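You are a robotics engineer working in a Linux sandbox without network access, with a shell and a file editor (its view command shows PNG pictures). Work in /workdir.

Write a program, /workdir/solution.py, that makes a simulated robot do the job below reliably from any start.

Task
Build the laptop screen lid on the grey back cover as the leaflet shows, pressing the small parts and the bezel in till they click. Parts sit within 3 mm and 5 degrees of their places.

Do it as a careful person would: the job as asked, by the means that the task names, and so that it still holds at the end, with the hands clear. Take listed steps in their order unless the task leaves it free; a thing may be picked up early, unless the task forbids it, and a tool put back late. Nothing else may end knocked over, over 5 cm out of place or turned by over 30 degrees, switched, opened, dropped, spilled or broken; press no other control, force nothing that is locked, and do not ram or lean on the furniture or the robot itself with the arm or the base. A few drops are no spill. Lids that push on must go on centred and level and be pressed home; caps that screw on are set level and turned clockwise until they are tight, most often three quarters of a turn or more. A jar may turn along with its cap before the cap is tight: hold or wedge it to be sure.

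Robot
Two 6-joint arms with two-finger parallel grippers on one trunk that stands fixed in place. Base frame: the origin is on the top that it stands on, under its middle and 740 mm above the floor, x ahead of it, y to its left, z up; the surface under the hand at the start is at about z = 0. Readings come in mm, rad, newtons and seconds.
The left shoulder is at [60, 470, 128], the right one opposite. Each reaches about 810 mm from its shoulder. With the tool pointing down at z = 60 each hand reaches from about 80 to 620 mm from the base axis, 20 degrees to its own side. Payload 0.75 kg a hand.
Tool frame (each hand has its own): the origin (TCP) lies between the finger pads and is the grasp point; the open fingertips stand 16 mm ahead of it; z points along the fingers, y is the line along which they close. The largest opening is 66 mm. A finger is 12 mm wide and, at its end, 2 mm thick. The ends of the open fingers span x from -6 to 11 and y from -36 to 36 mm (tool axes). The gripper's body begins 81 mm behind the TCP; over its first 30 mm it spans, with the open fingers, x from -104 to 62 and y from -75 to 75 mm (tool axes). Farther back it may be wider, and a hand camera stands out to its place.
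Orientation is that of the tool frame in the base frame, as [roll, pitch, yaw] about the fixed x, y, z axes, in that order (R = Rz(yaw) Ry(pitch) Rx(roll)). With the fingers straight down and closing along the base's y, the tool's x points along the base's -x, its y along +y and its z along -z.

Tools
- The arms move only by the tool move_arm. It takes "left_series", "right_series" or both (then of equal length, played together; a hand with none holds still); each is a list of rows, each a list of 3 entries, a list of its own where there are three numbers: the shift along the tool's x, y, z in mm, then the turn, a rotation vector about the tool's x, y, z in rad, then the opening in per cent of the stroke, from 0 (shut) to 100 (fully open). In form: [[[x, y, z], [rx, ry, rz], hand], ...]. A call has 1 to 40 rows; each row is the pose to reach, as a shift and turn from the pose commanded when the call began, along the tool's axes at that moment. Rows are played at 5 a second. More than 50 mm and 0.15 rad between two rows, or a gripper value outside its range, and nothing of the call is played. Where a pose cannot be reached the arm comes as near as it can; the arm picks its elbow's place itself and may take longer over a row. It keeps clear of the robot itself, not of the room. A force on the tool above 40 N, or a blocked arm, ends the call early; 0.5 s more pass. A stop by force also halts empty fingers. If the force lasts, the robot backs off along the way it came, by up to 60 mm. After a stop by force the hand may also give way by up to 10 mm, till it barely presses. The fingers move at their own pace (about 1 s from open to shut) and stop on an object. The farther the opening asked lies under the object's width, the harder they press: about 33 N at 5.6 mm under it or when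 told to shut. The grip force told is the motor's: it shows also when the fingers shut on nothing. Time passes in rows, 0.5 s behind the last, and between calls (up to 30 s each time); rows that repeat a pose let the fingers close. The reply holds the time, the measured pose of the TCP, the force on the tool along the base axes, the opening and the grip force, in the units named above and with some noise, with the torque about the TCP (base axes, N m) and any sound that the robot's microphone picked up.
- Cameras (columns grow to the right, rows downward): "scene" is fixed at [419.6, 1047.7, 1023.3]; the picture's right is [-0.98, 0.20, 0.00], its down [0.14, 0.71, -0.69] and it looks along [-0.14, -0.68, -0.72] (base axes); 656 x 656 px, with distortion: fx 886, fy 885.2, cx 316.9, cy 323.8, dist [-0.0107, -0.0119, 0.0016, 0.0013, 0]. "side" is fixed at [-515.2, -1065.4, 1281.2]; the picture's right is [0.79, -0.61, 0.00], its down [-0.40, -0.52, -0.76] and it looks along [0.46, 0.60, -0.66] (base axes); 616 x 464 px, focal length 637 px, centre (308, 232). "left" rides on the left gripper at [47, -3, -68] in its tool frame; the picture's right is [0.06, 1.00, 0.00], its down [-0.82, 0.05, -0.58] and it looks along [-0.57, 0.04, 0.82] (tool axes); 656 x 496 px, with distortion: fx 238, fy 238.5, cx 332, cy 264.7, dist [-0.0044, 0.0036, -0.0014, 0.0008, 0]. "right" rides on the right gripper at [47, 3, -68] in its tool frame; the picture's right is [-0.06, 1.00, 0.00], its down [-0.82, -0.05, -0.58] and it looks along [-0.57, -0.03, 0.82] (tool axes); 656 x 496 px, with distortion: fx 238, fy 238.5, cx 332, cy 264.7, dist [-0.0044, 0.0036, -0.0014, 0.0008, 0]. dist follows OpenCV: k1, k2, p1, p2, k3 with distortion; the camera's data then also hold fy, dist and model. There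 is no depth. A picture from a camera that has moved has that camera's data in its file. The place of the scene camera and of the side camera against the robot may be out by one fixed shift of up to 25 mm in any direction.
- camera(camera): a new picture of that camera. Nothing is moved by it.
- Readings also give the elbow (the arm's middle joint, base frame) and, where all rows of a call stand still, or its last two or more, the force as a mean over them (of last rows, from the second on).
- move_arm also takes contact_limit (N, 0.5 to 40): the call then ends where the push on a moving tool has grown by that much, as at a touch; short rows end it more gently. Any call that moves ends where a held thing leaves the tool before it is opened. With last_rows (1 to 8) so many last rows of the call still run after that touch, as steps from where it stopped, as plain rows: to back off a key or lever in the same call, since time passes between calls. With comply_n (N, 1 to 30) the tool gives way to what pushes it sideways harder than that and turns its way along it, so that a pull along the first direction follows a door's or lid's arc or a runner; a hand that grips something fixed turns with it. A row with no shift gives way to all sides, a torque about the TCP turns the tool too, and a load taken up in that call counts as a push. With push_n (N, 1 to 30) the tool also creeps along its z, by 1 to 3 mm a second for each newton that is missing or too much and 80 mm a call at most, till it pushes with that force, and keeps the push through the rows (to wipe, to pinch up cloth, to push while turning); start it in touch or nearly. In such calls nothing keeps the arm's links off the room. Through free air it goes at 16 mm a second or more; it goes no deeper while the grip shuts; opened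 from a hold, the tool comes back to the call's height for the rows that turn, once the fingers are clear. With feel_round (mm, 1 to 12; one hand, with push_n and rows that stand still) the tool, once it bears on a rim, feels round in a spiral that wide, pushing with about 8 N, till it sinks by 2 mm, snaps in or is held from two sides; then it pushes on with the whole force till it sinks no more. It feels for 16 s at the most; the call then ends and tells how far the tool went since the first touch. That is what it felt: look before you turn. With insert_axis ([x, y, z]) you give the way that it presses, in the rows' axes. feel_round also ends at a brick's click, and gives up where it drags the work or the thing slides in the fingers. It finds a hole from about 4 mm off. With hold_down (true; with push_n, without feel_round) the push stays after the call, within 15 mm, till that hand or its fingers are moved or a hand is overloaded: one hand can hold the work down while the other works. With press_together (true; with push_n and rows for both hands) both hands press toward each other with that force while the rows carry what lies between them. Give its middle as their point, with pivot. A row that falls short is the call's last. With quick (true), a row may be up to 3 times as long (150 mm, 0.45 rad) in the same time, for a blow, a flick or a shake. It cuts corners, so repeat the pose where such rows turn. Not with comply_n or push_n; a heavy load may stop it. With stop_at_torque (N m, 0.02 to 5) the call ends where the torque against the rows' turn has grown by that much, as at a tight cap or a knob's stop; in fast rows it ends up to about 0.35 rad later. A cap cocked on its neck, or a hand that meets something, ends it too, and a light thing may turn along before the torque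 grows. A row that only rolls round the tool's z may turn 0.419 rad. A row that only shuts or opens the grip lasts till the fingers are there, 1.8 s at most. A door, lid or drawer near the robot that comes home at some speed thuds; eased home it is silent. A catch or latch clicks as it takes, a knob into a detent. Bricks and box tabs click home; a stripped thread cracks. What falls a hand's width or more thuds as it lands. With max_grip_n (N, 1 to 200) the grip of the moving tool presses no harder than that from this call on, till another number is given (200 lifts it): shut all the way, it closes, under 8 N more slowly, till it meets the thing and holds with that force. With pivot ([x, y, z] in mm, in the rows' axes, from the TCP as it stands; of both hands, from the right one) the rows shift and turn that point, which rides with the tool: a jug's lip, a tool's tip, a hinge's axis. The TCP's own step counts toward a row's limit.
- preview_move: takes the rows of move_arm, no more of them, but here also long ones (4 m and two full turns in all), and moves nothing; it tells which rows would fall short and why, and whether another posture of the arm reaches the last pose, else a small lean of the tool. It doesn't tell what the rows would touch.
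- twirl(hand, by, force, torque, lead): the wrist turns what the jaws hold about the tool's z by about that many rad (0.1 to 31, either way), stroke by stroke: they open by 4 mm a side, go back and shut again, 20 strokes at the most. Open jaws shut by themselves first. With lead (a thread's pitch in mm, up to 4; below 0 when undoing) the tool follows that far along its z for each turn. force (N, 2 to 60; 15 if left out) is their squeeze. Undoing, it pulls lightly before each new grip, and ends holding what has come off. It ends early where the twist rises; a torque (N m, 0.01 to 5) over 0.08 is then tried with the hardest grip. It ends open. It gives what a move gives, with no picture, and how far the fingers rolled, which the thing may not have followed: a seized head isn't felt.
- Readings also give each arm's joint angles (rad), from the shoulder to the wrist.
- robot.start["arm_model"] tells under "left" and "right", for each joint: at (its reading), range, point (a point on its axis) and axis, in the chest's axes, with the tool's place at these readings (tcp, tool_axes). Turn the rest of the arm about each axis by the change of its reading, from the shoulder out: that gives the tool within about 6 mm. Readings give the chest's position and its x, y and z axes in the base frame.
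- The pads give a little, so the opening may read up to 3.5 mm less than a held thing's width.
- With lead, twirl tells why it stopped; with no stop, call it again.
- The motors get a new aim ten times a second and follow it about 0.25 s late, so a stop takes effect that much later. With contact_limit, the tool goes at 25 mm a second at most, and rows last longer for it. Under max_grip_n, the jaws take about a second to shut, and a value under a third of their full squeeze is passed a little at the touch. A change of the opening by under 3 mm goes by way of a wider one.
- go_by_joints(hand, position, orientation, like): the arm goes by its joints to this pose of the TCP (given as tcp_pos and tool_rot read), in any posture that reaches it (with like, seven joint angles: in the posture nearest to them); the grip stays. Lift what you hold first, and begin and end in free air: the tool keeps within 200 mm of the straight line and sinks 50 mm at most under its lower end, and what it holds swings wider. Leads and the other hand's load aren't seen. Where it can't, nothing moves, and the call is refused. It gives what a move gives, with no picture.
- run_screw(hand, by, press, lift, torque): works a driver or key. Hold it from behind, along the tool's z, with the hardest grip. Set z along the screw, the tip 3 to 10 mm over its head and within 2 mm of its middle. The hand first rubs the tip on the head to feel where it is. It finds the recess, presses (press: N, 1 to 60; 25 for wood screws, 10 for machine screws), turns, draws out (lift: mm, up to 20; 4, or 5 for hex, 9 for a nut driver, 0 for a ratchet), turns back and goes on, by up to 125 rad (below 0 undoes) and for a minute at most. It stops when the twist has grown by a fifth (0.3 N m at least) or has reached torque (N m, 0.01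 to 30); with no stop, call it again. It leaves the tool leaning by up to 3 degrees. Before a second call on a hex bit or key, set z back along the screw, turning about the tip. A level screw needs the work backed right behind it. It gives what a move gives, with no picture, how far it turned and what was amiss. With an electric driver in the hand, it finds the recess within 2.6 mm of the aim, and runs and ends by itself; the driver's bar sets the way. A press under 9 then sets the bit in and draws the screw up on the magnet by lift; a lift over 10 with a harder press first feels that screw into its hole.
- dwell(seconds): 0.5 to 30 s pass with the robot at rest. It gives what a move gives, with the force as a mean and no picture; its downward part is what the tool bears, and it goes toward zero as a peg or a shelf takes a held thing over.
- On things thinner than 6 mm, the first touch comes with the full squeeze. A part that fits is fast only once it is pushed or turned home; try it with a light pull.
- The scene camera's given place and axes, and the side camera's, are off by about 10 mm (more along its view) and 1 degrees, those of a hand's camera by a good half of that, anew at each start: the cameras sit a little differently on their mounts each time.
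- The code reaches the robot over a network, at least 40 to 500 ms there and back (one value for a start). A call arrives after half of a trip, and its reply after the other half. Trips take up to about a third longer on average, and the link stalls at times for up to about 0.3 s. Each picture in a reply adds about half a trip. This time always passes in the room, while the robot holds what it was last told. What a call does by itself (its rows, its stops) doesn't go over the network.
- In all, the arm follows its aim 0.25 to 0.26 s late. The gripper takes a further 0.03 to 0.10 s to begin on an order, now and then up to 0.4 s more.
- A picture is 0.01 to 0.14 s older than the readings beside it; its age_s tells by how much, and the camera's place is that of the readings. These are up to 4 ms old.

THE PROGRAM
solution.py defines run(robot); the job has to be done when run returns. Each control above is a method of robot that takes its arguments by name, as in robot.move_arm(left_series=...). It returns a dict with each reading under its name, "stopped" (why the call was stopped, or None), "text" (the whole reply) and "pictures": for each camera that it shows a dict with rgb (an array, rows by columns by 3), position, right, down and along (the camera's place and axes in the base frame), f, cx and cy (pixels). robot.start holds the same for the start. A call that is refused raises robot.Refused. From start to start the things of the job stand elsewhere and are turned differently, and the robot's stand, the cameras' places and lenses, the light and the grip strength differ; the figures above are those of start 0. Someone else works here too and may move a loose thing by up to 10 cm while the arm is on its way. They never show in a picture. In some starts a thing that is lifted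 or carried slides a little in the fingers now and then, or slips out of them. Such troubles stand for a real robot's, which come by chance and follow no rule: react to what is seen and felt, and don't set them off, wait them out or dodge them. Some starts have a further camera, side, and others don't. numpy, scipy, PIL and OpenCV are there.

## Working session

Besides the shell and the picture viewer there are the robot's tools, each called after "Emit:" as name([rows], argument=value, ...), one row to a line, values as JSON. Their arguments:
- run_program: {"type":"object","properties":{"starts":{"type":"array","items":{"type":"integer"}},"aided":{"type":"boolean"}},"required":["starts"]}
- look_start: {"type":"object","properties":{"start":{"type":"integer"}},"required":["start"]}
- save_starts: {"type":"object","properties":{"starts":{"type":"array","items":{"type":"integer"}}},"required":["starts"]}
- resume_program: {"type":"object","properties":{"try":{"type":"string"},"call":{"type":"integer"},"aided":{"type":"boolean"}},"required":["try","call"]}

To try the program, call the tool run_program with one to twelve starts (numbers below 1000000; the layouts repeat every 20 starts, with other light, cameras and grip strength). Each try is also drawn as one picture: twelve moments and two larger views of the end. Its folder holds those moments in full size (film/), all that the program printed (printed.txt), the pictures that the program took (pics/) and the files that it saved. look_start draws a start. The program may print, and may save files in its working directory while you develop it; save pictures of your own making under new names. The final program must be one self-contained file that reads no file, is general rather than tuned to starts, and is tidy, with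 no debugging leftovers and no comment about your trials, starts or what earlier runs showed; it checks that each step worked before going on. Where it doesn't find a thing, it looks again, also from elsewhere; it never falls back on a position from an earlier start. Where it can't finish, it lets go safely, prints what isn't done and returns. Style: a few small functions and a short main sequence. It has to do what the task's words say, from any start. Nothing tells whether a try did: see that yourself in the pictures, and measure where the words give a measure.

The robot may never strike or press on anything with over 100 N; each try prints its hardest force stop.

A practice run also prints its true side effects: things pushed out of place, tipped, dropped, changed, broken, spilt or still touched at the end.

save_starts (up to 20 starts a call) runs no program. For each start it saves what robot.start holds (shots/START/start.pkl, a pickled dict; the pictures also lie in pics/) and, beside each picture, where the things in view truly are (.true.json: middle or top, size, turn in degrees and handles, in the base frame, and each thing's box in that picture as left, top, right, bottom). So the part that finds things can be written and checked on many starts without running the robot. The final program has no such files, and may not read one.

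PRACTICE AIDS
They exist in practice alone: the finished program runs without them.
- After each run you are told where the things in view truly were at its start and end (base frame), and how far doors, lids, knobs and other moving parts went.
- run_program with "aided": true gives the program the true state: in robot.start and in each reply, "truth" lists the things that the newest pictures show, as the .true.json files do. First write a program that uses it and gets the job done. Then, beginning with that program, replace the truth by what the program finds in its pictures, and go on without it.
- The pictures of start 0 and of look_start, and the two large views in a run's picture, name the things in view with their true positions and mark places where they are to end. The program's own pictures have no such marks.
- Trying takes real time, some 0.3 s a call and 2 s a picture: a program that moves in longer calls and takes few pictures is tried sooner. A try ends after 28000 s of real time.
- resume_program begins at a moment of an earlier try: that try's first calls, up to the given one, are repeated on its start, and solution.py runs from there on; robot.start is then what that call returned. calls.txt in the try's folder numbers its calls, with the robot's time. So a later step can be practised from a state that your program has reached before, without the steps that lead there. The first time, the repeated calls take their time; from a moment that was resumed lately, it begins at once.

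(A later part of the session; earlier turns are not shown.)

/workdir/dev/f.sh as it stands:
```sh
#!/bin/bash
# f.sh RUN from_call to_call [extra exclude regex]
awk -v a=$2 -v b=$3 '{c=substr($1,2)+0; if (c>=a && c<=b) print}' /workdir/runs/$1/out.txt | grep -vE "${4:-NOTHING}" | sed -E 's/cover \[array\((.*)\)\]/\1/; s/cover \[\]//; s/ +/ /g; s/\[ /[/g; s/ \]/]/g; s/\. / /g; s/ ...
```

Emit:
run_program(starts=[0,2,3,4,6,8,10,19], aided=true)

```text
start 0: the program ran to its end; ended at 1192 s after 560 calls; force stops 0; side effects: none; picture: runs/015_start0/film.png
truly, at the start (base frame, mm): new display panel middle [352.0, 73.0, 25.0], turned 7.0 degrees; left lid hinge middle [387.0, 324.0, 5.0], turned -4.0 degrees; hinge cap middle [130.0, 186.0, 4.0], turned -77.0 degrees; copper aerial middle [143.0, 117.0, 3.0], turned 63.0 degrees; white wire clip middle [258.0, -132.0, 3.0], turned -44.0 degrees; right lid hinge middle [518.0, -50.0, 5.0], turned 0.0 degrees; hinge cap middle [353.0, -167.0, 4.0], turned -88.0 degrees; copper aerial middle [169.0, -87.0, 3.0], turned -110.0 degrees; white wire clip middle [227.0, 137.0, 3.0], turned 168.0 degrees; green webcam board middle [363.0, 474.0, 3.0], turned 136.0 degrees; pink microphone middle [162.0, -187.0, 3.0], turned -168.0 degrees; gold lid catch middle [212.0, -172.0, 3.0], turned 37.0 degrees; new black bezel middle [375.0, -306.0, 17.0], turned 1.0 degrees; red bumper middle [141.0, 331.0, 4.0], turned -64.0 degrees; red bumper middle [489.0, -171.0, 4.0], turned -65.0 degrees; grey back cover middle [363.0, 50.0, 11.0], turned -90.0 degrees
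truly, at the end (base frame, mm): new display panel middle [367.0, 627.0, 11.0], turned 0.0 degrees; left lid hinge middle [309.0, 165.0, 14.0], turned -90.0 degrees; hinge cap middle [130.0, 186.0, 4.0], turned -77.0 degrees; copper aerial middle [455.0, 135.0, 12.0], turned -90.0 degrees; white wire clip middle [275.0, -6.0, 12.0], turned -90.0 degrees; right lid hinge middle [309.0, -66.0, 14.0], turned -89.0 degrees; hinge cap middle [353.0, -167.0, 4.0], turned -88.0 degrees; copper aerial middle [455.0, -35.0, 12.0], turned 90.0 degrees; white wire clip middle [274.0, 104.0, 12.0], turned 90.0 degrees; green webcam board middle [455.0, 50.0, 12.0], turned 90.0 degrees; pink microphone middle [455.0, 96.0, 12.0], turned -89.0 degrees; gold lid catch middle [455.0, 4.0, 12.0], turned 91.0 degrees; new black bezel middle [375.0, -306.0, 17.0], turned 1.0 degrees; red bumper middle [141.0, 331.0, 4.0], turned -64.0 degrees; red bumper middle [489.0, -171.0, 4.0], turned -65.0 degrees; thumb nut middle [388.0, 782.0, 63.0], turned -90.0 degrees
the lid does not show as it should
the lid does not show as it should
the lid does not show as it should
the lid does not show as it should
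the lid does not show as it should
the lid does not show as it should
the lid does not show as it should
the lid does not show as it should
the lid does not show as it should
not fitted: panel, bezel, cap, cap, bumper, bumper

start 2: the program ran to its end; ended at 1226 s after 550 calls; force stops 0; side effects: sl panel is still touched; picture: runs/015_start2/film.png
truly, at the start (base frame, mm): new display panel middle [264.0, 301.0, 23.0], turned 108.0 degrees; left lid hinge middle [517.0, 90.0, 5.0], turned 180.0 degrees; hinge cap middle [197.0, -195.0, 4.0], turned 159.0 degrees; copper aerial middle [373.0, 145.0, 3.0], turned -170.0 degrees; white wire clip middle [146.0, 67.0, 3.0], turned -79.0 degrees; right lid hinge middle [518.0, -150.0, 5.0], turned 0.0 degrees; hinge cap middle [398.0, -287.0, 4.0], turned 15.0 degrees; copper aerial middle [327.0, -278.0, 3.0], turned 7.0 degrees; white wire clip middle [116.0, -206.0, 3.0], turned 63.0 degrees; green webcam board middle [83.0, -13.0, 3.0], turned 32.0 degrees; pink microphone middle [61.0, -120.0, 3.0], turned -20.0 degrees; gold lid catch middle [233.0, -242.0, 3.0], turned 40.0 degrees; new black bezel middle [376.0, -417.0, 17.0], turned 1.0 degrees; red bumper middle [222.0, -95.0, 4.0], turned 87.0 degrees; red bumper middle [393.0, -445.0, 4.0], turned -54.0 degrees; grey back cover middle [363.0, -50.0, 11.0], turned -90.0 degrees
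truly, at the end (base frame, mm): new display panel middle [252.0, 294.0, 52.0], turned 109.0 degrees; left lid hinge middle [309.0, 65.0, 14.0], turned -90.0 degrees; hinge cap middle [197.0, -195.0, 4.0], turned 159.0 degrees; copper aerial middle [454.0, 35.0, 12.0], turned 89.0 degrees; white wire clip middle [274.0, -105.0, 12.0], turned -90.0 degrees; right lid hinge middle [309.0, -166.0, 14.0], turned -90.0 degrees; hinge cap middle [398.0, -287.0, 4.0], turned 15.0 degrees; copper aerial middle [455.0, -135.0, 12.0], turned -91.0 degrees; white wire clip middle [274.0, 5.0, 12.0], turned 90.0 degrees; green webcam board middle [455.0, -50.0, 12.0], turned -90.0 degrees; pink microphone middle [454.0, -4.0, 12.0], turned -90.0 degrees; gold lid catch middle [455.0, -96.0, 12.0], turned 90.0 degrees; new black bezel middle [376.0, -417.0, 17.0], turned 1.0 degrees; red bumper middle [222.0, -95.0, 4.0], turned 87.0 degrees; red bumper middle [393.0, -445.0, 4.0], turned -54.0 degrees; thumb nut middle [388.0, 682.0, 63.0], turned -90.0 degrees
the lid does not show as it should
the lid does not show as it should
the lid does not show as it should
the lid does not show as it should
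the lid does not show as it should
the lid does not show as it should
the lid does not show as it should
the lid does not show as it should
the lid does not show as it should
the lid does not show as it should
not fitted: panel, bezel, cap, cap, bumper, bumper

start 3: the program ran to its end; ended at 1710 s after 964 calls; force stops 0; side effects: none; picture: runs/015_start3/film.png
truly, at the start (base frame, mm): new display panel middle [152.0, 114.0, 15.0], turned -85.0 degrees; left lid hinge middle [518.0, 0.0, 5.0], turned -180.0 degrees; hinge cap middle [456.0, 103.0, 4.0], turned 6.0 degrees; copper aerial middle [288.0, 143.0, 3.0], turned 151.0 degrees; white wire clip middle [332.0, 112.0, 3.0], turned 129.0 degrees; right lid hinge middle [518.0, -200.0, 5.0], turned 0.0 degrees; hinge cap middle [188.0, -98.0, 4.0], turned -7.0 degrees; copper aerial middle [385.0, -459.0, 3.0], turned -127.0 degrees; white wire clip middle [516.0, -307.0, 3.0], turned -41.0 degrees; pink microphone middle [284.0, -307.0, 3.0], turned 148.0 degrees; gold lid catch middle [188.0, -285.0, 3.0], turned 40.0 degrees; new black bezel middle [378.0, -465.0, 17.0], turned 0.0 degrees; red bumper middle [375.0, 114.0, 4.0], turned -65.0 degrees; red bumper middle [149.0, -168.0, 4.0], turned 156.0 degrees; grey back cover middle [363.0, -100.0, 11.0], turned -90.0 degrees; screen lid leaflet middle [649.0, -100.0, 133.0], turned -90.0 degrees
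truly, at the end (base frame, mm): new display panel middle [366.0, -100.0, 23.0], turned -90.0 degrees; left lid hinge middle [308.0, 16.0, 14.0], turned -90.0 degrees; hinge cap middle [252.0, -212.0, 16.0], turned -90.0 degrees; right lid hinge middle [308.0, -216.0, 14.0], turned -90.0 degrees; hinge cap middle [252.0, 12.0, 16.0], turned -90.0 degrees; copper aerial middle [454.0, -185.0, 12.0], turned 90.0 degrees; white wire clip middle [274.0, -45.0, 12.0], turned -90.0 degrees; pink microphone middle [454.0, -54.0, 12.0], turned -90.0 degrees; new black bezel middle [363.0, -100.0, 14.0], turned -90.0 degrees; red bumper middle [453.0, 26.0, 18.0], turned 89.0 degrees; red bumper middle [453.0, -226.0, 18.0], turned 90.0 degrees; thumb nut middle [388.0, 632.0, 63.0], turned -90.0 degrees; red brace middle [388.0, 700.0, 52.0], turned -90.0 degrees; drive caddy middle [388.0, 700.0, 43.0], turned -90.0 degrees; blue air duct middle [411.0, 700.0, 27.0], turned -90.0 degrees; open computer case middle [388.0, 700.0, 32.0], turned -90.0 degrees
the left arm was stopped: stopped in row 8 (left hand): the held thing left the tool; the commanded pose is now the measured one
the left arm was stopped: stopped in row 9 (left hand): the held thing left the tool; the commanded pose is now the measured one
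the left arm was stopped: stopped in row 11 (left hand): the held thing left the tool; the commanded pose is now the measured one
the lid does not show as it should
the lid does not show as it should
the cap does not go into its seat
the cap did not click

start 4: the program ran to its end; ended at 531 s after 282 calls; force stops 0; side effects: none; picture: runs/015_start4/film.png
truly, at the start (base frame, mm): new display panel middle [290.0, 145.0, 25.0], turned -21.0 degrees; left lid hinge middle [468.0, 101.0, 5.0], turned -180.0 degrees; hinge cap middle [164.0, -45.0, 4.0], turned 70.0 degrees; copper aerial middle [390.0, 225.0, 3.0], turned -54.0 degrees; white wire clip middle [109.0, -111.0, 3.0], turned 18.0 degrees; right lid hinge middle [468.0, -100.0, 5.0], turned 0.0 degrees; hinge cap middle [103.0, 58.0, 4.0], turned -81.0 degrees; copper aerial middle [238.0, -237.0, 3.0], turned 16.0 degrees; white wire clip middle [462.0, -329.0, 3.0], turned -81.0 degrees; green webcam board middle [89.0, 198.0, 3.0], turned -107.0 degrees; pink microphone middle [156.0, -237.0, 3.0], turned -96.0 degrees; gold lid catch middle [361.0, -345.0, 3.0], turned 25.0 degrees; new black bezel middle [328.0, -365.0, 17.0], turned 0.0 degrees; red bumper middle [487.0, 235.0, 4.0], turned 23.0 degrees; red bumper middle [320.0, -247.0, 4.0], turned 121.0 degrees; grey back cover middle [313.0, 0.0, 11.0], turned -90.0 degrees
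truly, at the end (base frame, mm): new display panel middle [328.0, 599.0, 11.0], turned 0.0 degrees; left lid hinge middle [259.0, 116.0, 14.0], turned -90.0 degrees; hinge cap middle [164.0, -45.0, 4.0], turned 70.0 degrees; copper aerial middle [404.0, 85.0, 12.0], turned -90.0 degrees; white wire clip middle [109.0, -111.0, 3.0], turned 18.0 degrees; right lid hinge middle [259.0, -115.0, 14.0], turned -89.0 degrees; hinge cap middle [103.0, 58.0, 4.0], turned -81.0 degrees; copper aerial middle [404.0, -85.0, 12.0], turned 88.0 degrees; white wire clip middle [462.0, -329.0, 3.0], turned -81.0 degrees; green webcam board middle [89.0, 198.0, 3.0], turned -107.0 degrees; pink microphone middle [156.0, -237.0, 3.0], turned -96.0 degrees; gold lid catch middle [361.0, -345.0, 3.0], turned 25.0 degrees; new black bezel middle [328.0, -365.0, 17.0], turned 0.0 degrees; red bumper middle [487.0, 235.0, 4.0], turned 23.0 degrees; red bumper middle [320.0, -247.0, 4.0], turned 121.0 degrees; thumb nut middle [338.0, 732.0, 63.0], turned -90.0 degrees
the aerial did not click
the right arm was stopped: out of reach
the right arm was stopped: out of reach
the right arm was stopped: out of reach
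the right arm was stopped: out of reach
the right arm was stopped: out of reach
the right arm was stopped: out of reach
the right arm was stopped: out of reach
the right arm was stopped: out of reach
the right arm was stopped: out of reach
not fitted: microphone, webcam, catch, clip, clip, panel, bezel, cap, cap, bumper, bumper

start 6: the program ran to its end; ended at 1270 s after 567 calls; force stops 0; side effects: none; picture: runs/015_start6/film.png
truly, at the start (base frame, mm): new display panel middle [297.0, 242.0, 25.0], turned 61.0 degrees; left lid hinge middle [518.0, 100.0, 5.0], turned -180.0 degrees; hinge cap middle [193.0, 109.0, 4.0], turned 47.0 degrees; copper aerial middle [518.0, -8.0, 3.0], turned -10.0 degrees; white wire clip middle [159.0, 57.0, 3.0], turned -57.0 degrees; right lid hinge middle [518.0, -100.0, 5.0], turned 0.0 degrees; hinge cap middle [247.0, -212.0, 4.0], turned -117.0 degrees; copper aerial middle [344.0, -362.0, 3.0], turned 83.0 degrees; white wire clip middle [171.0, -49.0, 3.0], turned 1.0 degrees; green webcam board middle [514.0, 247.0, 3.0], turned -148.0 degrees; pink microphone middle [403.0, -325.0, 3.0], turned -92.0 degrees; gold lid catch middle [437.0, -219.0, 3.0], turned 103.0 degrees; new black bezel middle [378.0, -365.0, 17.0], turned 0.0 degrees; red bumper middle [126.0, -17.0, 4.0], turned -151.0 degrees; red bumper middle [374.0, -239.0, 4.0], turned -170.0 degrees; grey back cover middle [363.0, 0.0, 11.0], turned -90.0 degrees
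truly, at the end (base frame, mm): new display panel middle [361.0, 542.0, 11.0], turned 61.0 degrees; left lid hinge middle [309.0, 116.0, 14.0], turned -90.0 degrees; hinge cap middle [193.0, 109.0, 4.0], turned 47.0 degrees; copper aerial middle [455.0, 85.0, 12.0], turned -90.0 degrees; white wire clip middle [274.0, 55.0, 12.0], turned -91.0 degrees; right lid hinge middle [309.0, -116.0, 14.0], turned -90.0 degrees; hinge cap middle [247.0, -212.0, 4.0], turned -117.0 degrees; copper aerial middle [455.0, -85.0, 12.0], turned 90.0 degrees; white wire clip middle [275.0, -55.0, 12.0], turned -90.0 degrees; green webcam board middle [455.0, 0.0, 12.0], turned 90.0 degrees; pink microphone middle [455.0, 46.0, 12.0], turned -88.0 degrees; gold lid catch middle [455.0, -46.0, 12.0], turned -91.0 degrees; new black bezel middle [378.0, -365.0, 17.0], turned 0.0 degrees; red bumper middle [126.0, -17.0, 4.0], turned -151.0 degrees; red bumper middle [374.0, -239.0, 4.0], turned -170.0 degrees; thumb nut middle [388.0, 732.0, 63.0], turned -90.0 degrees
the lid does not show as it should
the lid does not show as it should
the lid does not show as it should
the lid does not show as it should
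the lid does not show as it should
the lid does not show as it should
the lid does not show as it should
the lid does not show as it should
the lid does not show as it should
not fitted: panel, bezel, cap, cap, bumper, bumper

start 8: the program ran to its end; ended at 1166 s after 614 calls; force stops 0; side effects: none; picture: runs/015_start8/film.png
truly, at the start (base frame, mm): new display panel middle [403.0, 396.0, 20.0], turned -85.0 degrees; left lid hinge middle [518.0, 100.0, 5.0], turned -180.0 degrees; hinge cap middle [428.0, 211.0, 4.0], turned -112.0 degrees; copper aerial middle [176.0, 267.0, 3.0], turned 13.0 degrees; white wire clip middle [147.0, 35.0, 3.0], turned -123.0 degrees; right lid hinge middle [518.0, -100.0, 5.0], turned 0.0 degrees; hinge cap middle [345.0, -335.0, 4.0], turned -149.0 degrees; copper aerial middle [119.0, -175.0, 3.0], turned 160.0 degrees; white wire clip middle [341.0, -246.0, 3.0], turned -93.0 degrees; green webcam board middle [212.0, 47.0, 3.0], turned 95.0 degrees; pink microphone middle [396.0, -256.0, 3.0], turned 174.0 degrees; gold lid catch middle [424.0, -201.0, 3.0], turned 154.0 degrees; new black bezel middle [377.0, -382.0, 14.0], turned -2.0 degrees; red bumper middle [276.0, 211.0, 4.0], turned -148.0 degrees; red bumper middle [305.0, -187.0, 4.0], turned 164.0 degrees; grey back cover middle [363.0, 0.0, 11.0], turned -90.0 degrees
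truly, at the end (base frame, mm): new display panel middle [391.0, 395.0, 19.0], turned -85.0 degrees; left lid hinge middle [308.0, 114.0, 14.0], turned -91.0 degrees; hinge cap middle [428.0, 211.0, 4.0], turned -112.0 degrees; copper aerial middle [454.0, 85.0, 12.0], turned -89.0 degrees; white wire clip middle [274.0, 54.0, 12.0], turned -87.0 degrees; right lid hinge middle [309.0, -117.0, 14.0], turned -91.0 degrees; hinge cap middle [345.0, -335.0, 4.0], turned -149.0 degrees; copper aerial middle [455.0, -85.0, 12.0], turned -90.0 degrees; white wire clip middle [275.0, -56.0, 12.0], turned 90.0 degrees; green webcam board middle [455.0, 0.0, 12.0], turned -90.0 degrees; pink microphone middle [454.0, 46.0, 12.0], turned -89.0 degrees; gold lid catch middle [455.0, -46.0, 12.0], turned -90.0 degrees; new black bezel middle [377.0, -382.0, 14.0], turned -2.0 degrees; red bumper middle [276.0, 211.0, 4.0], turned -148.0 degrees; red bumper middle [305.0, -187.0, 4.0], turned 164.0 degrees; thumb nut middle [388.0, 732.0, 63.0], turned -90.0 degrees
the microphone did not click
the catch is not where it was seen
the lid does not show as it should
the lid does not show as it should
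the lid does not show as it should
the lid does not show as it should
the lid does not show as it should
the lid does not show as it should
the lid does not show as it should
the lid does not show as it should
the lid does not show as it should
not fitted: panel, bezel, cap, cap, bumper, bumper

start 10: the program ran to its end; ended at 1087 s after 572 calls; force stops 0; side effects: none; picture: runs/015_start10/film.png
truly, at the start (base frame, mm): new display panel middle [321.0, 162.0, 26.0], turned 127.0 degrees; left lid hinge middle [518.0, 151.0, 5.0], turned -180.0 degrees; hinge cap middle [169.0, 69.0, 4.0], turned 61.0 degrees; copper aerial middle [156.0, 181.0, 3.0], turned 165.0 degrees; white wire clip middle [528.0, 368.0, 3.0], turned 163.0 degrees; right lid hinge middle [518.0, -50.0, 5.0], turned 0.0 degrees; hinge cap middle [146.0, 7.0, 4.0], turned -10.0 degrees; copper aerial middle [416.0, -272.0, 3.0], turned 137.0 degrees; white wire clip middle [211.0, 88.0, 3.0], turned -135.0 degrees; green webcam board middle [188.0, 282.0, 3.0], turned 178.0 degrees; pink microphone middle [296.0, -145.0, 3.0], turned -104.0 degrees; gold lid catch middle [206.0, -129.0, 3.0], turned -169.0 degrees; new black bezel middle [378.0, -315.0, 17.0], turned 0.0 degrees; red bumper middle [83.0, 91.0, 4.0], turned -104.0 degrees; red bumper middle [180.0, -98.0, 4.0], turned -66.0 degrees; grey back cover middle [363.0, 50.0, 11.0], turned -90.0 degrees
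truly, at the end (base frame, mm): new display panel middle [376.0, 650.0, 11.0], turned 180.0 degrees; left lid hinge middle [309.0, 165.0, 14.0], turned -90.0 degrees; hinge cap middle [169.0, 69.0, 4.0], turned 61.0 degrees; copper aerial middle [455.0, 135.0, 12.0], turned 90.0 degrees; right lid hinge middle [309.0, -66.0, 14.0], turned -90.0 degrees; hinge cap middle [146.0, 7.0, 4.0], turned -10.0 degrees; copper aerial middle [455.0, -35.0, 12.0], turned -90.0 degrees; white wire clip middle [211.0, 88.0, 3.0], turned -135.0 degrees; green webcam board middle [455.0, 50.0, 12.0], turned 90.0 degrees; pink microphone middle [455.0, 96.0, 12.0], turned -90.0 degrees; gold lid catch middle [456.0, -3.0, 14.0], turned -83.0 degrees; new black bezel middle [378.0, -315.0, 17.0], turned 0.0 degrees; red bumper middle [83.0, 91.0, 4.0], turned -104.0 degrees; red bumper middle [180.0, -98.0, 4.0], turned -66.0 degrees; thumb nut middle [388.0, 782.0, 63.0], turned -90.0 degrees; red brace middle [388.0, 850.0, 52.0], turned -90.0 degrees
the catch did not click
the catch did not click
the catch is not in the fingers as it should be
the catch did not click
the catch is not in the fingers as it should be
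the catch is not in the fingers as it should be
the catch is not in the fingers as it should be
the catch is not in the fingers as it should be
the catch did not click
not fitted: catch, clip, clip, panel, bezel, cap, cap, bumper, bumper

start 19: the program ran to its end; ended at 1945 s after 779 calls; force stops 0; side effects: none; picture: runs/015_start19/film.png
truly, at the start (base frame, mm): new display panel middle [242.0, 154.0, 23.0], turned -45.0 degrees; left lid hinge middle [518.0, 151.0, 5.0], turned -180.0 degrees; hinge cap middle [146.0, 89.0, 4.0], turned -69.0 degrees; copper aerial middle [209.0, 36.0, 3.0], turned -15.0 degrees; white wire clip middle [206.0, -108.0, 3.0], turned -171.0 degrees; right lid hinge middle [517.0, -58.0, 5.0], turned 1.0 degrees; hinge cap middle [343.0, -358.0, 4.0], turned -109.0 degrees; copper aerial middle [279.0, -176.0, 3.0], turned -169.0 degrees; white wire clip middle [402.0, -168.0, 3.0], turned -89.0 degrees; green webcam board middle [310.0, 298.0, 3.0], turned -129.0 degrees; pink microphone middle [233.0, -217.0, 3.0], turned 18.0 degrees; gold lid catch middle [329.0, -258.0, 3.0], turned -147.0 degrees; new black bezel middle [378.0, -315.0, 17.0], turned 0.0 degrees; red bumper middle [192.0, 288.0, 4.0], turned -174.0 degrees; red bumper middle [572.0, -211.0, 4.0], turned -46.0 degrees; grey back cover middle [363.0, 50.0, 11.0], turned -90.0 degrees
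truly, at the end (base frame, mm): new display panel middle [350.0, 584.0, 11.0], turned -59.0 degrees; left lid hinge middle [309.0, 165.0, 14.0], turned -90.0 degrees; hinge cap middle [146.0, 89.0, 4.0], turned -69.0 degrees; copper aerial middle [455.0, 135.0, 12.0], turned -90.0 degrees; white wire clip middle [274.0, 105.0, 12.0], turned 89.0 degrees; right lid hinge middle [309.0, -65.0, 14.0], turned -89.0 degrees; hinge cap middle [343.0, -358.0, 4.0], turned -109.0 degrees; copper aerial middle [455.0, -35.0, 12.0], turned -90.0 degrees; white wire clip middle [274.0, -5.0, 12.0], turned -89.0 degrees; green webcam board middle [455.0, 50.0, 12.0], turned 90.0 degrees; pink microphone middle [455.0, 96.0, 12.0], turned 89.0 degrees; gold lid catch middle [455.0, 4.0, 12.0], turned -90.0 degrees; new black bezel middle [375.0, -338.0, 17.0], turned -30.0 degrees; red bumper middle [192.0, 288.0, 4.0], turned -174.0 degrees; red bumper middle [572.0, -211.0, 4.0], turned -46.0 degrees; thumb nut middle [388.0, 782.0, 63.0], turned -90.0 degrees
the left hinge did not click
the catch did not click
the catch did not click
the lid does not show as it should
the lid does not show as it should
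the lid does not show as it should
the lid does not show as it should
the lid does not show as it should
the lid does not show as it should
the lid does not show as it should
the lid does not show as it should
the lid does not show as it should
not fitted: panel, bezel, cap, cap, bumper, bumper
```

```bash
cd /workdir; for s in 0 2 6 8 19; do awk '/===== panel/,0' runs/015_start$s/out.txt | grep -B3 -m1 "does not show" | cut -c1-120; done; grep "=====" runs/015_start3/out.txt | tr '\n' ' '
```

```text
[363 702s] travel right [ 362.7 -123.8   97.5   -0.   -25.    87.8] [91.]
[365 705s]  fix left 365 0.94/30 [-0.1 -1.4 -0.2 -0.1 -0.   0. ]
[365 705s]  fix left 365 0.94/30 [-0.1 -1.4 -0.2 -0.1 -0.   0. ]
[365 705s] PRINT the lid does not show as it should
[347 672s] travel left [367.3  33.1  43.7  -1.   -0.2   3. ] [-5. 10.  6. 18.]
[349 687s] travel right [ 381.4 -237.7  102.8    0.   -25.    92.9] [99.]
[351 690s]  fix left 351 0.95/27 [ 0.1 -1.2 -0.2 -0.1  0.1 -0.2]
[351 690s] PRINT the lid does not show as it should
[360 703s] travel right [ 370.7 -200.8  102.     0.   -25.    88.7] [96.]
[362 707s]  fix left 362 0.95/35 [ 0.   0.3  0.   0.   0.  -0. ]
[362 707s]  fix left 362 0.95/35 [ 0.   0.3  0.   0.   0.  -0.1]
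[362 707s] PRINT the lid does not show as it should
[436 814s] travel right [ 349.8 -184.1  101.7    0.   -25.    88.7] [94.]
[438 818s]  fix left 438 0.95/27 [-0.  -1.  -0.2 -0.1 -0.   0.1]
[438 818s]  fix left 438 0.95/28 [-0.  -1.  -0.2 -0.1 -0.1  0.1]
[438 818s] PRINT the lid does not show as it should
[582 1368s] travel right [ 374.4 -133.    94.7   -0.   -25.    89.1] [87.]
[584 1374s]  fix left 584 0.96/29 [ 0.   0.2  0.   0.   0.  -0. ]
[584 1374s]  fix left 584 0.96/23 [ 0.   0.2  0.   0.   0.  -0.1]
[584 1374s] PRINT the lid does not show as it should
[60 130s] ===== left hinge [127 273s] ===== right hinge [152 318s] ===== aerial [194 383s] ===== aerial [221 436s] ===== microphone [254 489s] ===== webcam [344 680s] ===== catch [368 718s] ===== clip [398 764s] ===== clip [428 818s] ===== panel [520 1029s] ===== bezel [698 1289s] ===== cap [843 1514s] ===== cap [898 1601s] ===== bumper [934 1656s] ===== bumper 
```

```bash
cd /workdir && export OMP_NUM_THREADS=1; dev/f.sh 015_start3 480 698 "loose|travel|see panel 5[2-9]| fix .* (5[7-9]|6[0-9])[0-9] |at grasp|width" | awk '/TRUE bezel/{k=$0; sub(/^\[[0-9]+\]/,"",k); if (k==last) next; last=k} /poke/{if ($6==1 || $6==5) {next}} {print}' | cut -c1-130
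```

```text
[481] see panel 481 0.88/109 [0.7 -0.4 -0.6 0.6 -0.1 0.3] [25.6 535.6 1.1 -0.5 0.8 -29]
[482] == move panel left 1.7 grasp [3 85.3 7.7 0 10 180] from [363.3 434.2 1.1 -0.5 0.8 -27.1] to [358.5 -101.8 12 0 0 1.9]
[485] see panel 485 0.71/293 [-1.8 0.6 -1.3 0.1 -0.7 -0.4] [23.8 536.3 -0.2 -0.1 0.2 -29.4]
[487] see panel 487 0.88/174 [-0 -0.2 0.3 -0.1 0 0.1] [23.8 536.1 0.2 -0.2 0.2 -29.3]
[490] see panel 490 0.88/191 [0.6 -0.3 -1.3 0.7 -0.7 0.3] [21.9 535.4 23.1 0.2 0.6 -28.7]
[490] TRUE panel [22 536 21 0 0 -29] tilt 1 [21.0, 47.0] est-true [-0.1 -0.6 2.1] 
[495] fix left 495 0.65/62 [-1 0.7 -0 -0.2 -0.2 -0.3]
[496] fix right 496 0.56/358 [1.7 -0.6 0.3 -0 0.1 0.3]
[496] see panel 495 0.73/158 [-0.6 -0 -0 -0.1 -0.3 -0] [5.3 0.8 36.8 0.5 -1.6 0.2]
[496] see panel 496 0.55/264 [0.5 0.1 -0.3 0.2 0.5 -0.1] [5.8 0.8 36.5 0.7 -1.1 0.1]
[496] TRUE panel [7 1 32 0 0 1] tilt 1 [32.0, 61.0] est-true [-1.2 -0.2 4.5] [-1., 0]
[504] fix left 504 0.65/148 [1.3 -0.5 -0.1 0.3 0.2 0.3]
[505] fix right 505 0.57/402 [1.3 0.3 0.7 0.3 -0.2 -0]
[505] see panel 504 0.73/158 [-0.4 -0 0.3 -0.1 -0.4 0.1] [6.9 -1 21.2 0.3 -0.8 0.8]
[505] see panel 505 0.72/368 [0.5 0 0.3 -0.1 -0 0.1] [7.4 -1 21.5 0.2 -0.9 0.9]
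[505] TRUE panel [7 -1 19 0 0 1] tilt 1 [19.0, 44.0] est-true [0.4 -0 2.5] [-1., 0]
[505] miss [-4.4 0.9 -7 -0.2 0.9 -0.9]
[511] fix left 511 0.64/134 [1 -0.3 0.5 0.1 0.1 -0.1]
[512] fix right 512 0.55/410 [-0 0.2 0.4 0 -0.1 -0]
[512] see panel 511 0.74/160 [-0.5 -0 -0.3 0.1 -0 -0.1] [4 -1.1 20.8 -0.3 -0.8 -0.3]
[512] see panel 512 0.70/358 [-0.1 0 0 -0.1 -0.1 0.1] [3.9 -1.1 20.8 -0.4 -0.9 -0.1]
[512] TRUE panel [3 0 19 0 0 0] tilt 1 [19.0, 43.0] est-true [0.9 -1.1 1.8] [-1., 0]
[512] miss [-0.9 1.1 -6.3 0.3 0.9 0.1]
[513] press 0 [0.8 -0.7 4.6 -0 -0.8 -0.2] [0.2, -1.4, 0.0] 1.1
[514] fix left 514 0.63/153 [0.3 -0.2 0.6 0.1 -0.1 -0.1]
[515] fix right 515 0.57/464 [0.2 0.1 0.1 -0 0 0]
[515] see panel 514 0.72/155 [0 -0 -0.1 0.1 0 -0.1] [3.9 -0.9 16.9 0.1 -0.9 -0.4]
[515] see panel 515 0.65/335 [-0.2 0.1 -0 -0.2 -0.1 0.2] [3.8 -0.8 16.9 -0.1 -1 -0.2]
[515] TRUE panel [3 0 15 0 0 0] tilt 1 [15.0, 39.0] est-true [0.8 -0.8 1.9] [-1., 0]
[515] TOUCH panel [0.8 -0.8 4.9 -0.1 -1 -0.2]
[516] press 3 [0 0 -0.3 0.5 -0.6 -0.1] [-2.7, 5.5, 2.5] 1.1
[520] fix left 520 0.67/362 [-0.9 0.2 -0.6 -0.2 -0.1 0.1]
[520] SITS panel 0.72 [0.1 0.2 0 0.1 0 -0.3]
[520] TRUE panel [2 1 12 0 0 0] tilt 0 [12.0, 34.0] est-true [1.1 -0.8 0] [-1., 0]
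[520] ===== bezel
[520] == move bezel right 0.1 grasp [-86 0 6 0 0 -90] from [382.8 -465.7 11.5 0 -0.2 91.9] to [355.5 -101.9 8.3 0 0 1.9]
[523] see bezel 523 0.77/239 [-2 -1.5 0.5 -0.6 -0 -0] [13.1 -366 12 0 0.3 90]
[525] see bezel 525 0.80/173 [1.8 0.3 0.1 0.1 -0 0] [14.9 -365.7 12.1 0 0.2 90]
[534] see bezel 534 0.77/159 [1.1 0.1 -0.2 -0 0.1 -0.1] [15 -365.8 39.1 0.5 0.2 90]
[534] TRUE bezel [15 -365 39 0 0 90] tilt 0 [39.0, 48.0] est-true [0 -0.8 0.1] 
[538] fix right 538 0.66/331 [-0.4 0.8 1.5 0.3 0.1 -0.1]
[539] fix left 539 0.66/793 [0.8 -0.2 0.1 -0.1 -0.1 0]
[539] see bezel 538 0.76/157 [0.1 -0.8 -0 0.1 -0 0] [-0.8 -0.2 37.6 0.8 0.1 -0.2]
[539] see bezel 539 0.51/266 [0.1 1.9 -0.6 -0.4 0.1 0.3] [-0.7 1.7 37 0.3 0.2 0.1]
[539] TRUE bezel [0 0 35 0 0 0] tilt 0 [35.0, 46.0] est-true [-0.7 1.7 2] [-1., 0]
[547] fix right 547 0.63/230 [1.4 -1.3 -1.3 -0.2 0.1 0.1]
[548] fix left 548 0.68/476 [-0.4 0.1 0.2 0 -0.2 0.1]
[548] see bezel 547 0.62/128 [-0.4 1.3 -0 0 0.1 0] [2.1 2 16.4 0.8 -0.4 0.3]
[548] see bezel 548 0.59/345 [0.2 -2 -0.4 0.1 -0.3 -0.1] [2.3 -0 16 0.8 -0.7 0.1]
[548] TRUE bezel [2 0 14 0 0 0] tilt 1 [14.0, 29.0] est-true [0.3 -0 2] [-1., 0]
[548] miss [-2.3 -0.1 -5.2 -0.9 0.7 -0.1]
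[555] fix right 555 0.78/299 [-0.3 -0.3 -0.6 -0.2 -0.2 0.1]
[556] fix left 556 0.67/451 [-0.2 -0.1 -0.1 -0 -0.1 -0]
[556] see bezel 555 0.73/153 [-0.1 0.7 0 -0.3 -0 -0.1] [0.7 2.2 16.6 0.5 -0.5 0.1]
[556] see bezel 556 0.59/349 [0.2 -1.1 0 0.3 -0.1 0.1] [0.9 1.1 16.6 0.7 -0.6 0.1]
[556] TRUE bezel [1 2 15 0 0 0] tilt 1 [15.0, 29.0] est-true [-0.1 -0.9 1.6] [-1., 0]
[556] miss [-0.9 -1.1 -5.8 -0.8 0.6 -0.1]
[557] press 0 [-0.2 -0 1.6 0.1 -0.1 0.2] [-1.8, -0.6, 3.0] 31.5
[558] fix right 558 0.82/252 [0.1 -0.8 -0.2 0.1 -0.2 0.2]
[559] fix left 559 0.69/337 [0.6 -0.5 -0.1 0.2 0.2 -0.2]
[559] see bezel 558 0.85/171 [-0 -1.3 0.7 -0.8 -0.3 -0.1] [-0.2 -1.8 10.7 -0.7 -0.6 0.3]
[559] see bezel 559 0.65/364 [0.1 1.7 -0.1 -0.2 0.2 -0] [-0 -0.1 10.6 -0.8 -0.4 0.3]
[559] TRUE bezel [0 1 10 0 0 0] tilt 1 [10.0, 22.0] est-true [-0 -1.1 0.6] 
[559] TOUCH bezel [-0 -0.1 2.3 -0.8 -0.4 0.3]
[560] press 3 [0.1 0.1 2.2 -0.8 -0.4 0.3] [-1.7, -3.2, 8.3] 31.5
[564] fix right 564 0.78/316 [-0.3 -0.7 -0.7 -0 0.1 -0.1]
[564] see bezel 564 0.82/235 [-0.7 0.7 -1.2 0.8 0.5 -0.1] [-0.6 0.8 9.4 0 0 0.2]
[564] SITS bezel 0.82 [-0.6 0.8 1.1 0 0 0.2]
[564] TRUE bezel [0 1 11 0 0 0] tilt 0 [11.0, 19.0] est-true [-0.6 -0.2 -1.6] [0., 1]
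[567] fix right 567 0.65/311 [0.6 -1.4 -1.3 0.1 0.2 -0]
[571] TEXT heard: snap
[571] poke [-86 0 17.3] 10 [0.2 1.1 0.6 0.1 0.8 0.4] [-1.5, -4.9, 21.5]
[574] TRUE bezel [0 1 9 0 0 0] tilt 0 [9.0, 18.0] est-true [0 -1 -0.7] [0., 1]
[580] poke [-86 -60 17.3] 10 [0.9 1.8 0.9 0.3 0.4 -0.2] [-0.7, -2.6, 21.8]
[589] poke [-86 -130 17.3] 10 [0.7 -0.5 -0.1 -0.5 0.4 -0.1] [-3.0, -2.6, 21.3]
[598] poke [-40 -137 17.3] 10 [1.5 0.6 0.1 0.1 0.5 0] [-1.2, -2.6, 19.2]
[607] poke [40 -137 17.3] 10 [0.2 0.6 0.7 -0.2 0.4 0.2] [-3.4, -3.3, 20.4]
[616] poke [89 -105 17.3] 10 [0.9 0.5 0.9 0.3 0.1 -0] [-3.9, -2.4, 19.9]
[625] poke [89 -50 17.3] 10 [0.7 0.6 0.7 0.5 -0.1 -0.3] [-4.5, -2.8, 20.5]
[635] poke [89 10 17.3] 10 [1.6 1.9 1.4 0.2 -0.7 -0] [-1.1, -1.9, 21.4]
[644] poke [89 50 17.3] 10 [0.2 -0.6 2.4 0.1 -0.3 -0] [-5.6, -6.3, 21.0]
[647] TRUE bezel [0 0 9 0 0 0] tilt 0 [9.0, 18.0] est-true [0 0 -0.7] 
[653] poke [89 105 17.3] 10 [-0 0.5 1.9 0.6 0.5 -0.4] [-1.6, -2.4, 19.7]
[667] poke [40 137 17.3] 10 [1.6 -3 0.8 -0.1 -0.9 -0] [0.8, -0.3, 20.8]
[670] TRUE bezel [1 0 9 0 0 0] tilt 0 [9.0, 18.0] est-true [-1 0 -0.7] [1., 0]
[676] poke [-40 137 17.3] 10 [1.3 -1.8 0.1 -0.3 -1.1 0.1] [-0.1, -0.3, 18.6]
[685] poke [-86 130 17.3] 10 [0.5 -0.3 0.8 -0.2 -1 -0.3] [-1.1, 1.5, 18.2]
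[695] poke [-86 60 17.3] 10 [0.9 -2 -0.4 0.4 -0.4 -0.1] [-2.8, 6.3, 19.7]
[698] ===== cap
[698] == move cap right 1.5 grasp [0 0 4.6 0 0 0] from [180.2 -106.6 -0.2 -0 0 86.2] to [242.8 6.6 11.5 0 0 1.9]
```

```bash
cd /workdir && export OMP_NUM_THREADS=1; dev/f.sh 015_start3 698 964 "loose|travel|see panel|at grasp|width|miss" | cut -c1-130 | awk 'NR<=88'
```

```text
[698] fix left 698 0.68/252 [-0.1 0.3 -0.3 -0.1 -0.1 0]
[698] TRUE bezel [1 0 9 0 0 0] tilt 0 [9.0, 18.0] est-true [-1 0 -0.7] [1., 0]
[698] ===== cap
[698] == move cap right 1.5 grasp [0 0 4.6 0 0 0] from [180.2 -106.6 -0.2 -0 0 86.2] to [242.8 6.6 11.5 0 0 1.9]
[701] fix right 701 0.61/315 [-0.1 0.1 -0.5 -0.2 0 -0.1]
[701] see cap 701 0.77/43 [0 0.1 -0.2 0.1 0 -0.1] [-175.5 2.4 -0.7 0 -0.1 83.5]
[705] fix right 705 0.52/142 [0.4 0.7 -0.4 -0.1 -0.2 -0.1]
[705] see cap 705 0.56/41 [0.4 1.1 -0.6 0 0 -0.1] [-175.1 3.5 -1.3 0 -0.1 83.4]
[708] fix right 708 0.51/241 [-0.4 -2 -1.3 0.6 -0.9 0.1]
[708] see cap 708 0.54/27 [0 -0 -0.1 -0 -0 0.1] [-176.7 1.8 24.6 -0.9 -0.7 83.5]
[708] see cap 708 0.69/35 [0.1 0.7 0.2 18.4 -1.5 -0.1] [-176.7 2.6 24.9 -0.8 -19.2 83.4]
[708] TRUE cap [-176 2 27 0 0 83] tilt 0 [27.0, 35.0] est-true [-0.7 0.6 -2.1] [1., 0]
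[710] fix right 710 0.56/571 [0.1 0.9 -0.1 -0.2 0.1 -0]
[710] see cap 710 0.35/11 [-0.9 -0 0.3 0 -0 0] [-109.9 111.5 35.6 -0.4 0.1 -0.2]
[710] see cap 710 0.78/30 [4.7 0.2 -1.3 0.2 -8.2 -0.2] [-105.2 111.5 34.3 -0.4 -8.1 -0.4]
[710] TRUE cap [-109 111 34 0 0 0] tilt 19 [34.0, 46.0] est-true [3.8 0.5 0.3] [1., 0]
[714] fix right 714 0.46/295 [0.4 0 -0.6 -0 -0.2 -0.1]
[714] fix right 714 0.47/303 [0.4 0 -1 -0 -0.4 -0]
[714] TRUE cap [-111 112 18 0 0 1] tilt 26 [18.0, 31.0] est-true [3.1 0.7 -0.3] [1., 0]
[718] fix right 718 0.48/314 [-0.4 -0 0 0 -0.1 0]
[718] fix right 718 0.48/316 [-0.4 -0 -0 0.1 -0.1 0]
[718] TRUE cap [-112 113 21 0 0 0] tilt 26 [21.0, 34.0] est-true [3.4 0.4 -0.6] [1., 0]
[719] press 0 [0.1 1.4 5 -0.1 -1.5 -0.3] [-1.5, -3.0, 3.9] 29.4
[720] fix right 720 0.48/300 [0.4 -0 0.3 -0 0.2 -0.1]
[720] fix right 720 0.48/304 [0.4 -0 0.5 -0 0.3 -0.1]
[720] TOUCH cap [0.5 1.4 5.5 -0.1 -1.3 -0.4]
[720] TRUE cap [-112 113 17 0 0 0] tilt 26 [17.0, 30.0] est-true [3.5 0.5 0] [1., 0]
[722] fix right 722 0.51/399 [0 0.7 -0.3 -0.1 -0.2 -0.1]
[722] see cap 722 0.84/33 [0 0 -0 0 -0.1 0] [-109.8 114.1 36 0 -0.3 0]
[722] TRUE cap [-113 114 36 0 0 1] tilt 27 [36.0, 49.0] est-true [3.2 0.1 0] 
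[726] fix right 726 0.44/284 [0 -0.2 -0.4 -0.1 -0 0]
[726] fix right 726 0.45/290 [0 -0.2 -0.7 -0.1 -0.1 0]
[726] TRUE cap [-111 112 19 0 0 1] tilt 26 [19.0, 32.0] est-true [2.9 0.7 -0.8] 
[727] press 0 [1.1 1.2 4.9 -0.1 -1 -0.1] [-1.8, -5.5, 3.9] 29.4
[728] fix right 728 0.45/279 [0.1 -0 0.1 -0 0.1 -0]
[728] fix right 728 0.44/282 [0.9 -1.3 -0 1.5 2.9 1.1]
[728] TOUCH cap [1.7 0.1 4.7 1.4 2 1]
[728] TRUE cap [-111 113 17 0 0 1] tilt 26 [17.0, 30.0] est-true [3.7 -0.8 -0.8] 
[730] fix right 730 0.50/408 [-0 1 -0.2 -0.2 -0.2 -0.1]
[730] see cap 730 0.85/33 [0 0 0 0 -0.1 0] [-109.3 113.4 35.2 -0.3 -0.3 -0.3]
[730] TRUE cap [-113 113 35 0 0 0] tilt 27 [35.0, 48.0] est-true [3.7 0.4 0.2] 
[733] fix right 733 0.48/325 [0.4 -0.5 -0.2 0 0.1 0.1]
[733] fix right 733 0.44/273 [1 -2.5 -0.2 2 0.8 0.9]
[733] TRUE cap [-112 113 21 0 0 1] tilt 26 [21.0, 34.0] est-true [4.6 -1.8 0.2] 
[736] fix right 736 0.41/265 [-0.5 -0.4 -0.3 -0.1 -0.2 0.1]
[736] fix right 736 0.43/281 [-1 2.4 0.1 -2.2 -0.5 -0.9]
[736] TRUE cap [-113 115 23 0 0 0] tilt 26 [23.0, 36.0] est-true [3.7 0.4 -0.7] 
[741] fix right 741 0.46/290 [-0 0.3 -0.3 0.1 -0.4 -0.1]
[741] fix right 741 0.45/270 [0.9 -1.4 -0.5 1.8 1.6 1]
[741] TRUE cap [-112 112 20 0 0 1] tilt 26 [20.0, 32.0] est-true [4.2 -0.1 -1.1] 
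[743] fix right 743 0.44/272 [0 -0.5 0.2 0.1 0.2 0.1]
[743] fix right 743 0.47/287 [0.3 -0.1 0.6 0.1 1.4 0.2]
[743] TRUE cap [-113 114 20 0 0 0] tilt 25 [20.0, 33.0] est-true [4.6 -1.4 0.3] 
[744] press 0 [0.8 0.8 6 1 1.2 -0.1] [-1.0, -4.2, 3.8] 29.4
[745] fix right 745 0.45/290 [0.1 0.1 0 0 0.2 -0]
[745] fix right 745 0.53/325 [0.8 1.2 -0.3 -0.2 1.9 -0.1]
[745] TOUCH cap [1.4 2 5.6 0.8 3.1 -0.2]
[745] TRUE cap [-113 114 17 0 0 -1] tilt 25 [17.0, 30.0] est-true [5.5 0.2 0.1] 
[747] fix right 747 0.52/440 [0.4 1.2 -0.3 -0.2 -0.1 -0.1]
[747] see cap 747 0.86/33 [0 0 -0 0 -0.1 0] [-110.1 113.7 38.7 -0 -0.2 -0.1]
[747] TRUE cap [-114 113 39 0 0 1] tilt 27 [39.0, 51.0] est-true [3.9 0.7 -0.3] 
[753] fix right 753 0.46/297 [-0.5 -0.1 -0.4 -0.1 -0.1 -0.1]
[753] fix right 753 0.46/297 [-0.5 -0.1 -0.6 -0.1 -0.2 -0.1]
[753] TRUE cap [-112 112 20 0 0 1] tilt 26 [20.0, 33.0] est-true [3.4 0.6 -0.7] 
[754] press 0 [-0.4 -0 5.4 -0.1 -0.8 -0.1] [-3.4, -6.6, 4.0] 29.4
[755] fix right 755 0.48/295 [0.4 0.4 0.4 -0.4 -0.1 -0.2]
[755] fix right 755 0.48/281 [1.1 -2.1 0.4 1.9 0.7 0.9]
[755] TOUCH cap [0.6 -1.9 5.7 1.8 -0.1 0.8]
[755] TRUE cap [-113 111 17 0 0 1] tilt 27 [17.0, 30.0] est-true [4.6 -0.7 0.2] 
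[755] PRINT the cap does not go into its seat
[758] press 0 [-2.2 0.9 2.9 -0.1 0.2 -0.2] [-0.1, -1.3, 1.8] 29.4
[759] press 2 [-2.7 0.8 1.8 -0.2 0.3 -0.2] [-0.4, -4.4, 1.0] 29.4
[762] == move cap left 1.9 grasp [0 0 5.3 0 -10 180] from [176.9 -102.8 1.9 0.5 0.2 84.9] to [242.8 6.6 11.5 0 0 1.9]
[765] fix left 765 0.69/240 [0.3 0 -0.4 0 0 -0.1]
[765] see cap 765 0.83/52 [-0 -0.1 -0.2 0 -0 0] [-178.1 1.7 -0.8 0 -0 84.3]
[769] fix left 769 0.62/95 [0.3 -0.1 -0.2 0 0 -0.1]
[769] see cap 769 0.72/59 [0.4 -0.3 -0.7 0 -0 0.3] [-177.8 1.5 -1.5 -0 -0 84.6]
[773] fix left 773 0.69/201 [-0.4 -0.1 -0.2 0 -0.1 -0.1]
[773] see cap 773 0.60/35 [0.1 -0.1 -0.1 0 -0 -0] [-177.2 0.1 22.6 -0.1 -0.3 84.4]
[773] see cap 773 0.75/43 [0 -0.6 -1.2 0.8 -0.1 -0] [-177.2 -0.4 21.5 -0.1 -1.1 84.4]
[773] TRUE cap [-177 0 24 0 0 85] tilt 0 [24.0, 32.0] est-true [-0.2 -0.4 -2.5] 
[775] fix left 775 0.55/241 [-0.1 0.6 -0.6 -0 0.3 -0]
[775] see cap 775 0.79/46 [0.1 0 -0.1 -0 0 0] [-108.8 112.4 34.5 -0.1 0.2 0.4]
[775] TRUE cap [-108 112 37 0 0 0] tilt 1 [37.0, 45.0] est-true [-0.8 0.4 -2.5] 
[779] fix left 779 0.62/244 [-0.5 1.1 -1 -0.4 0.4 0.1]
[779] TRUE cap [-107 111 22 0 0 0] tilt 1 [22.0, 30.0] est-true [-1.6 0.9 -3.4] 
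[780] press 0 [-0 0.2 3 -1.1 -0.4 0.2] [-0.3, 2.2, 4.0] 29.4
[781] fix left 781 0.64/237 [0.2 0.2 -0.3 -0.3 0.3 0.1]
```

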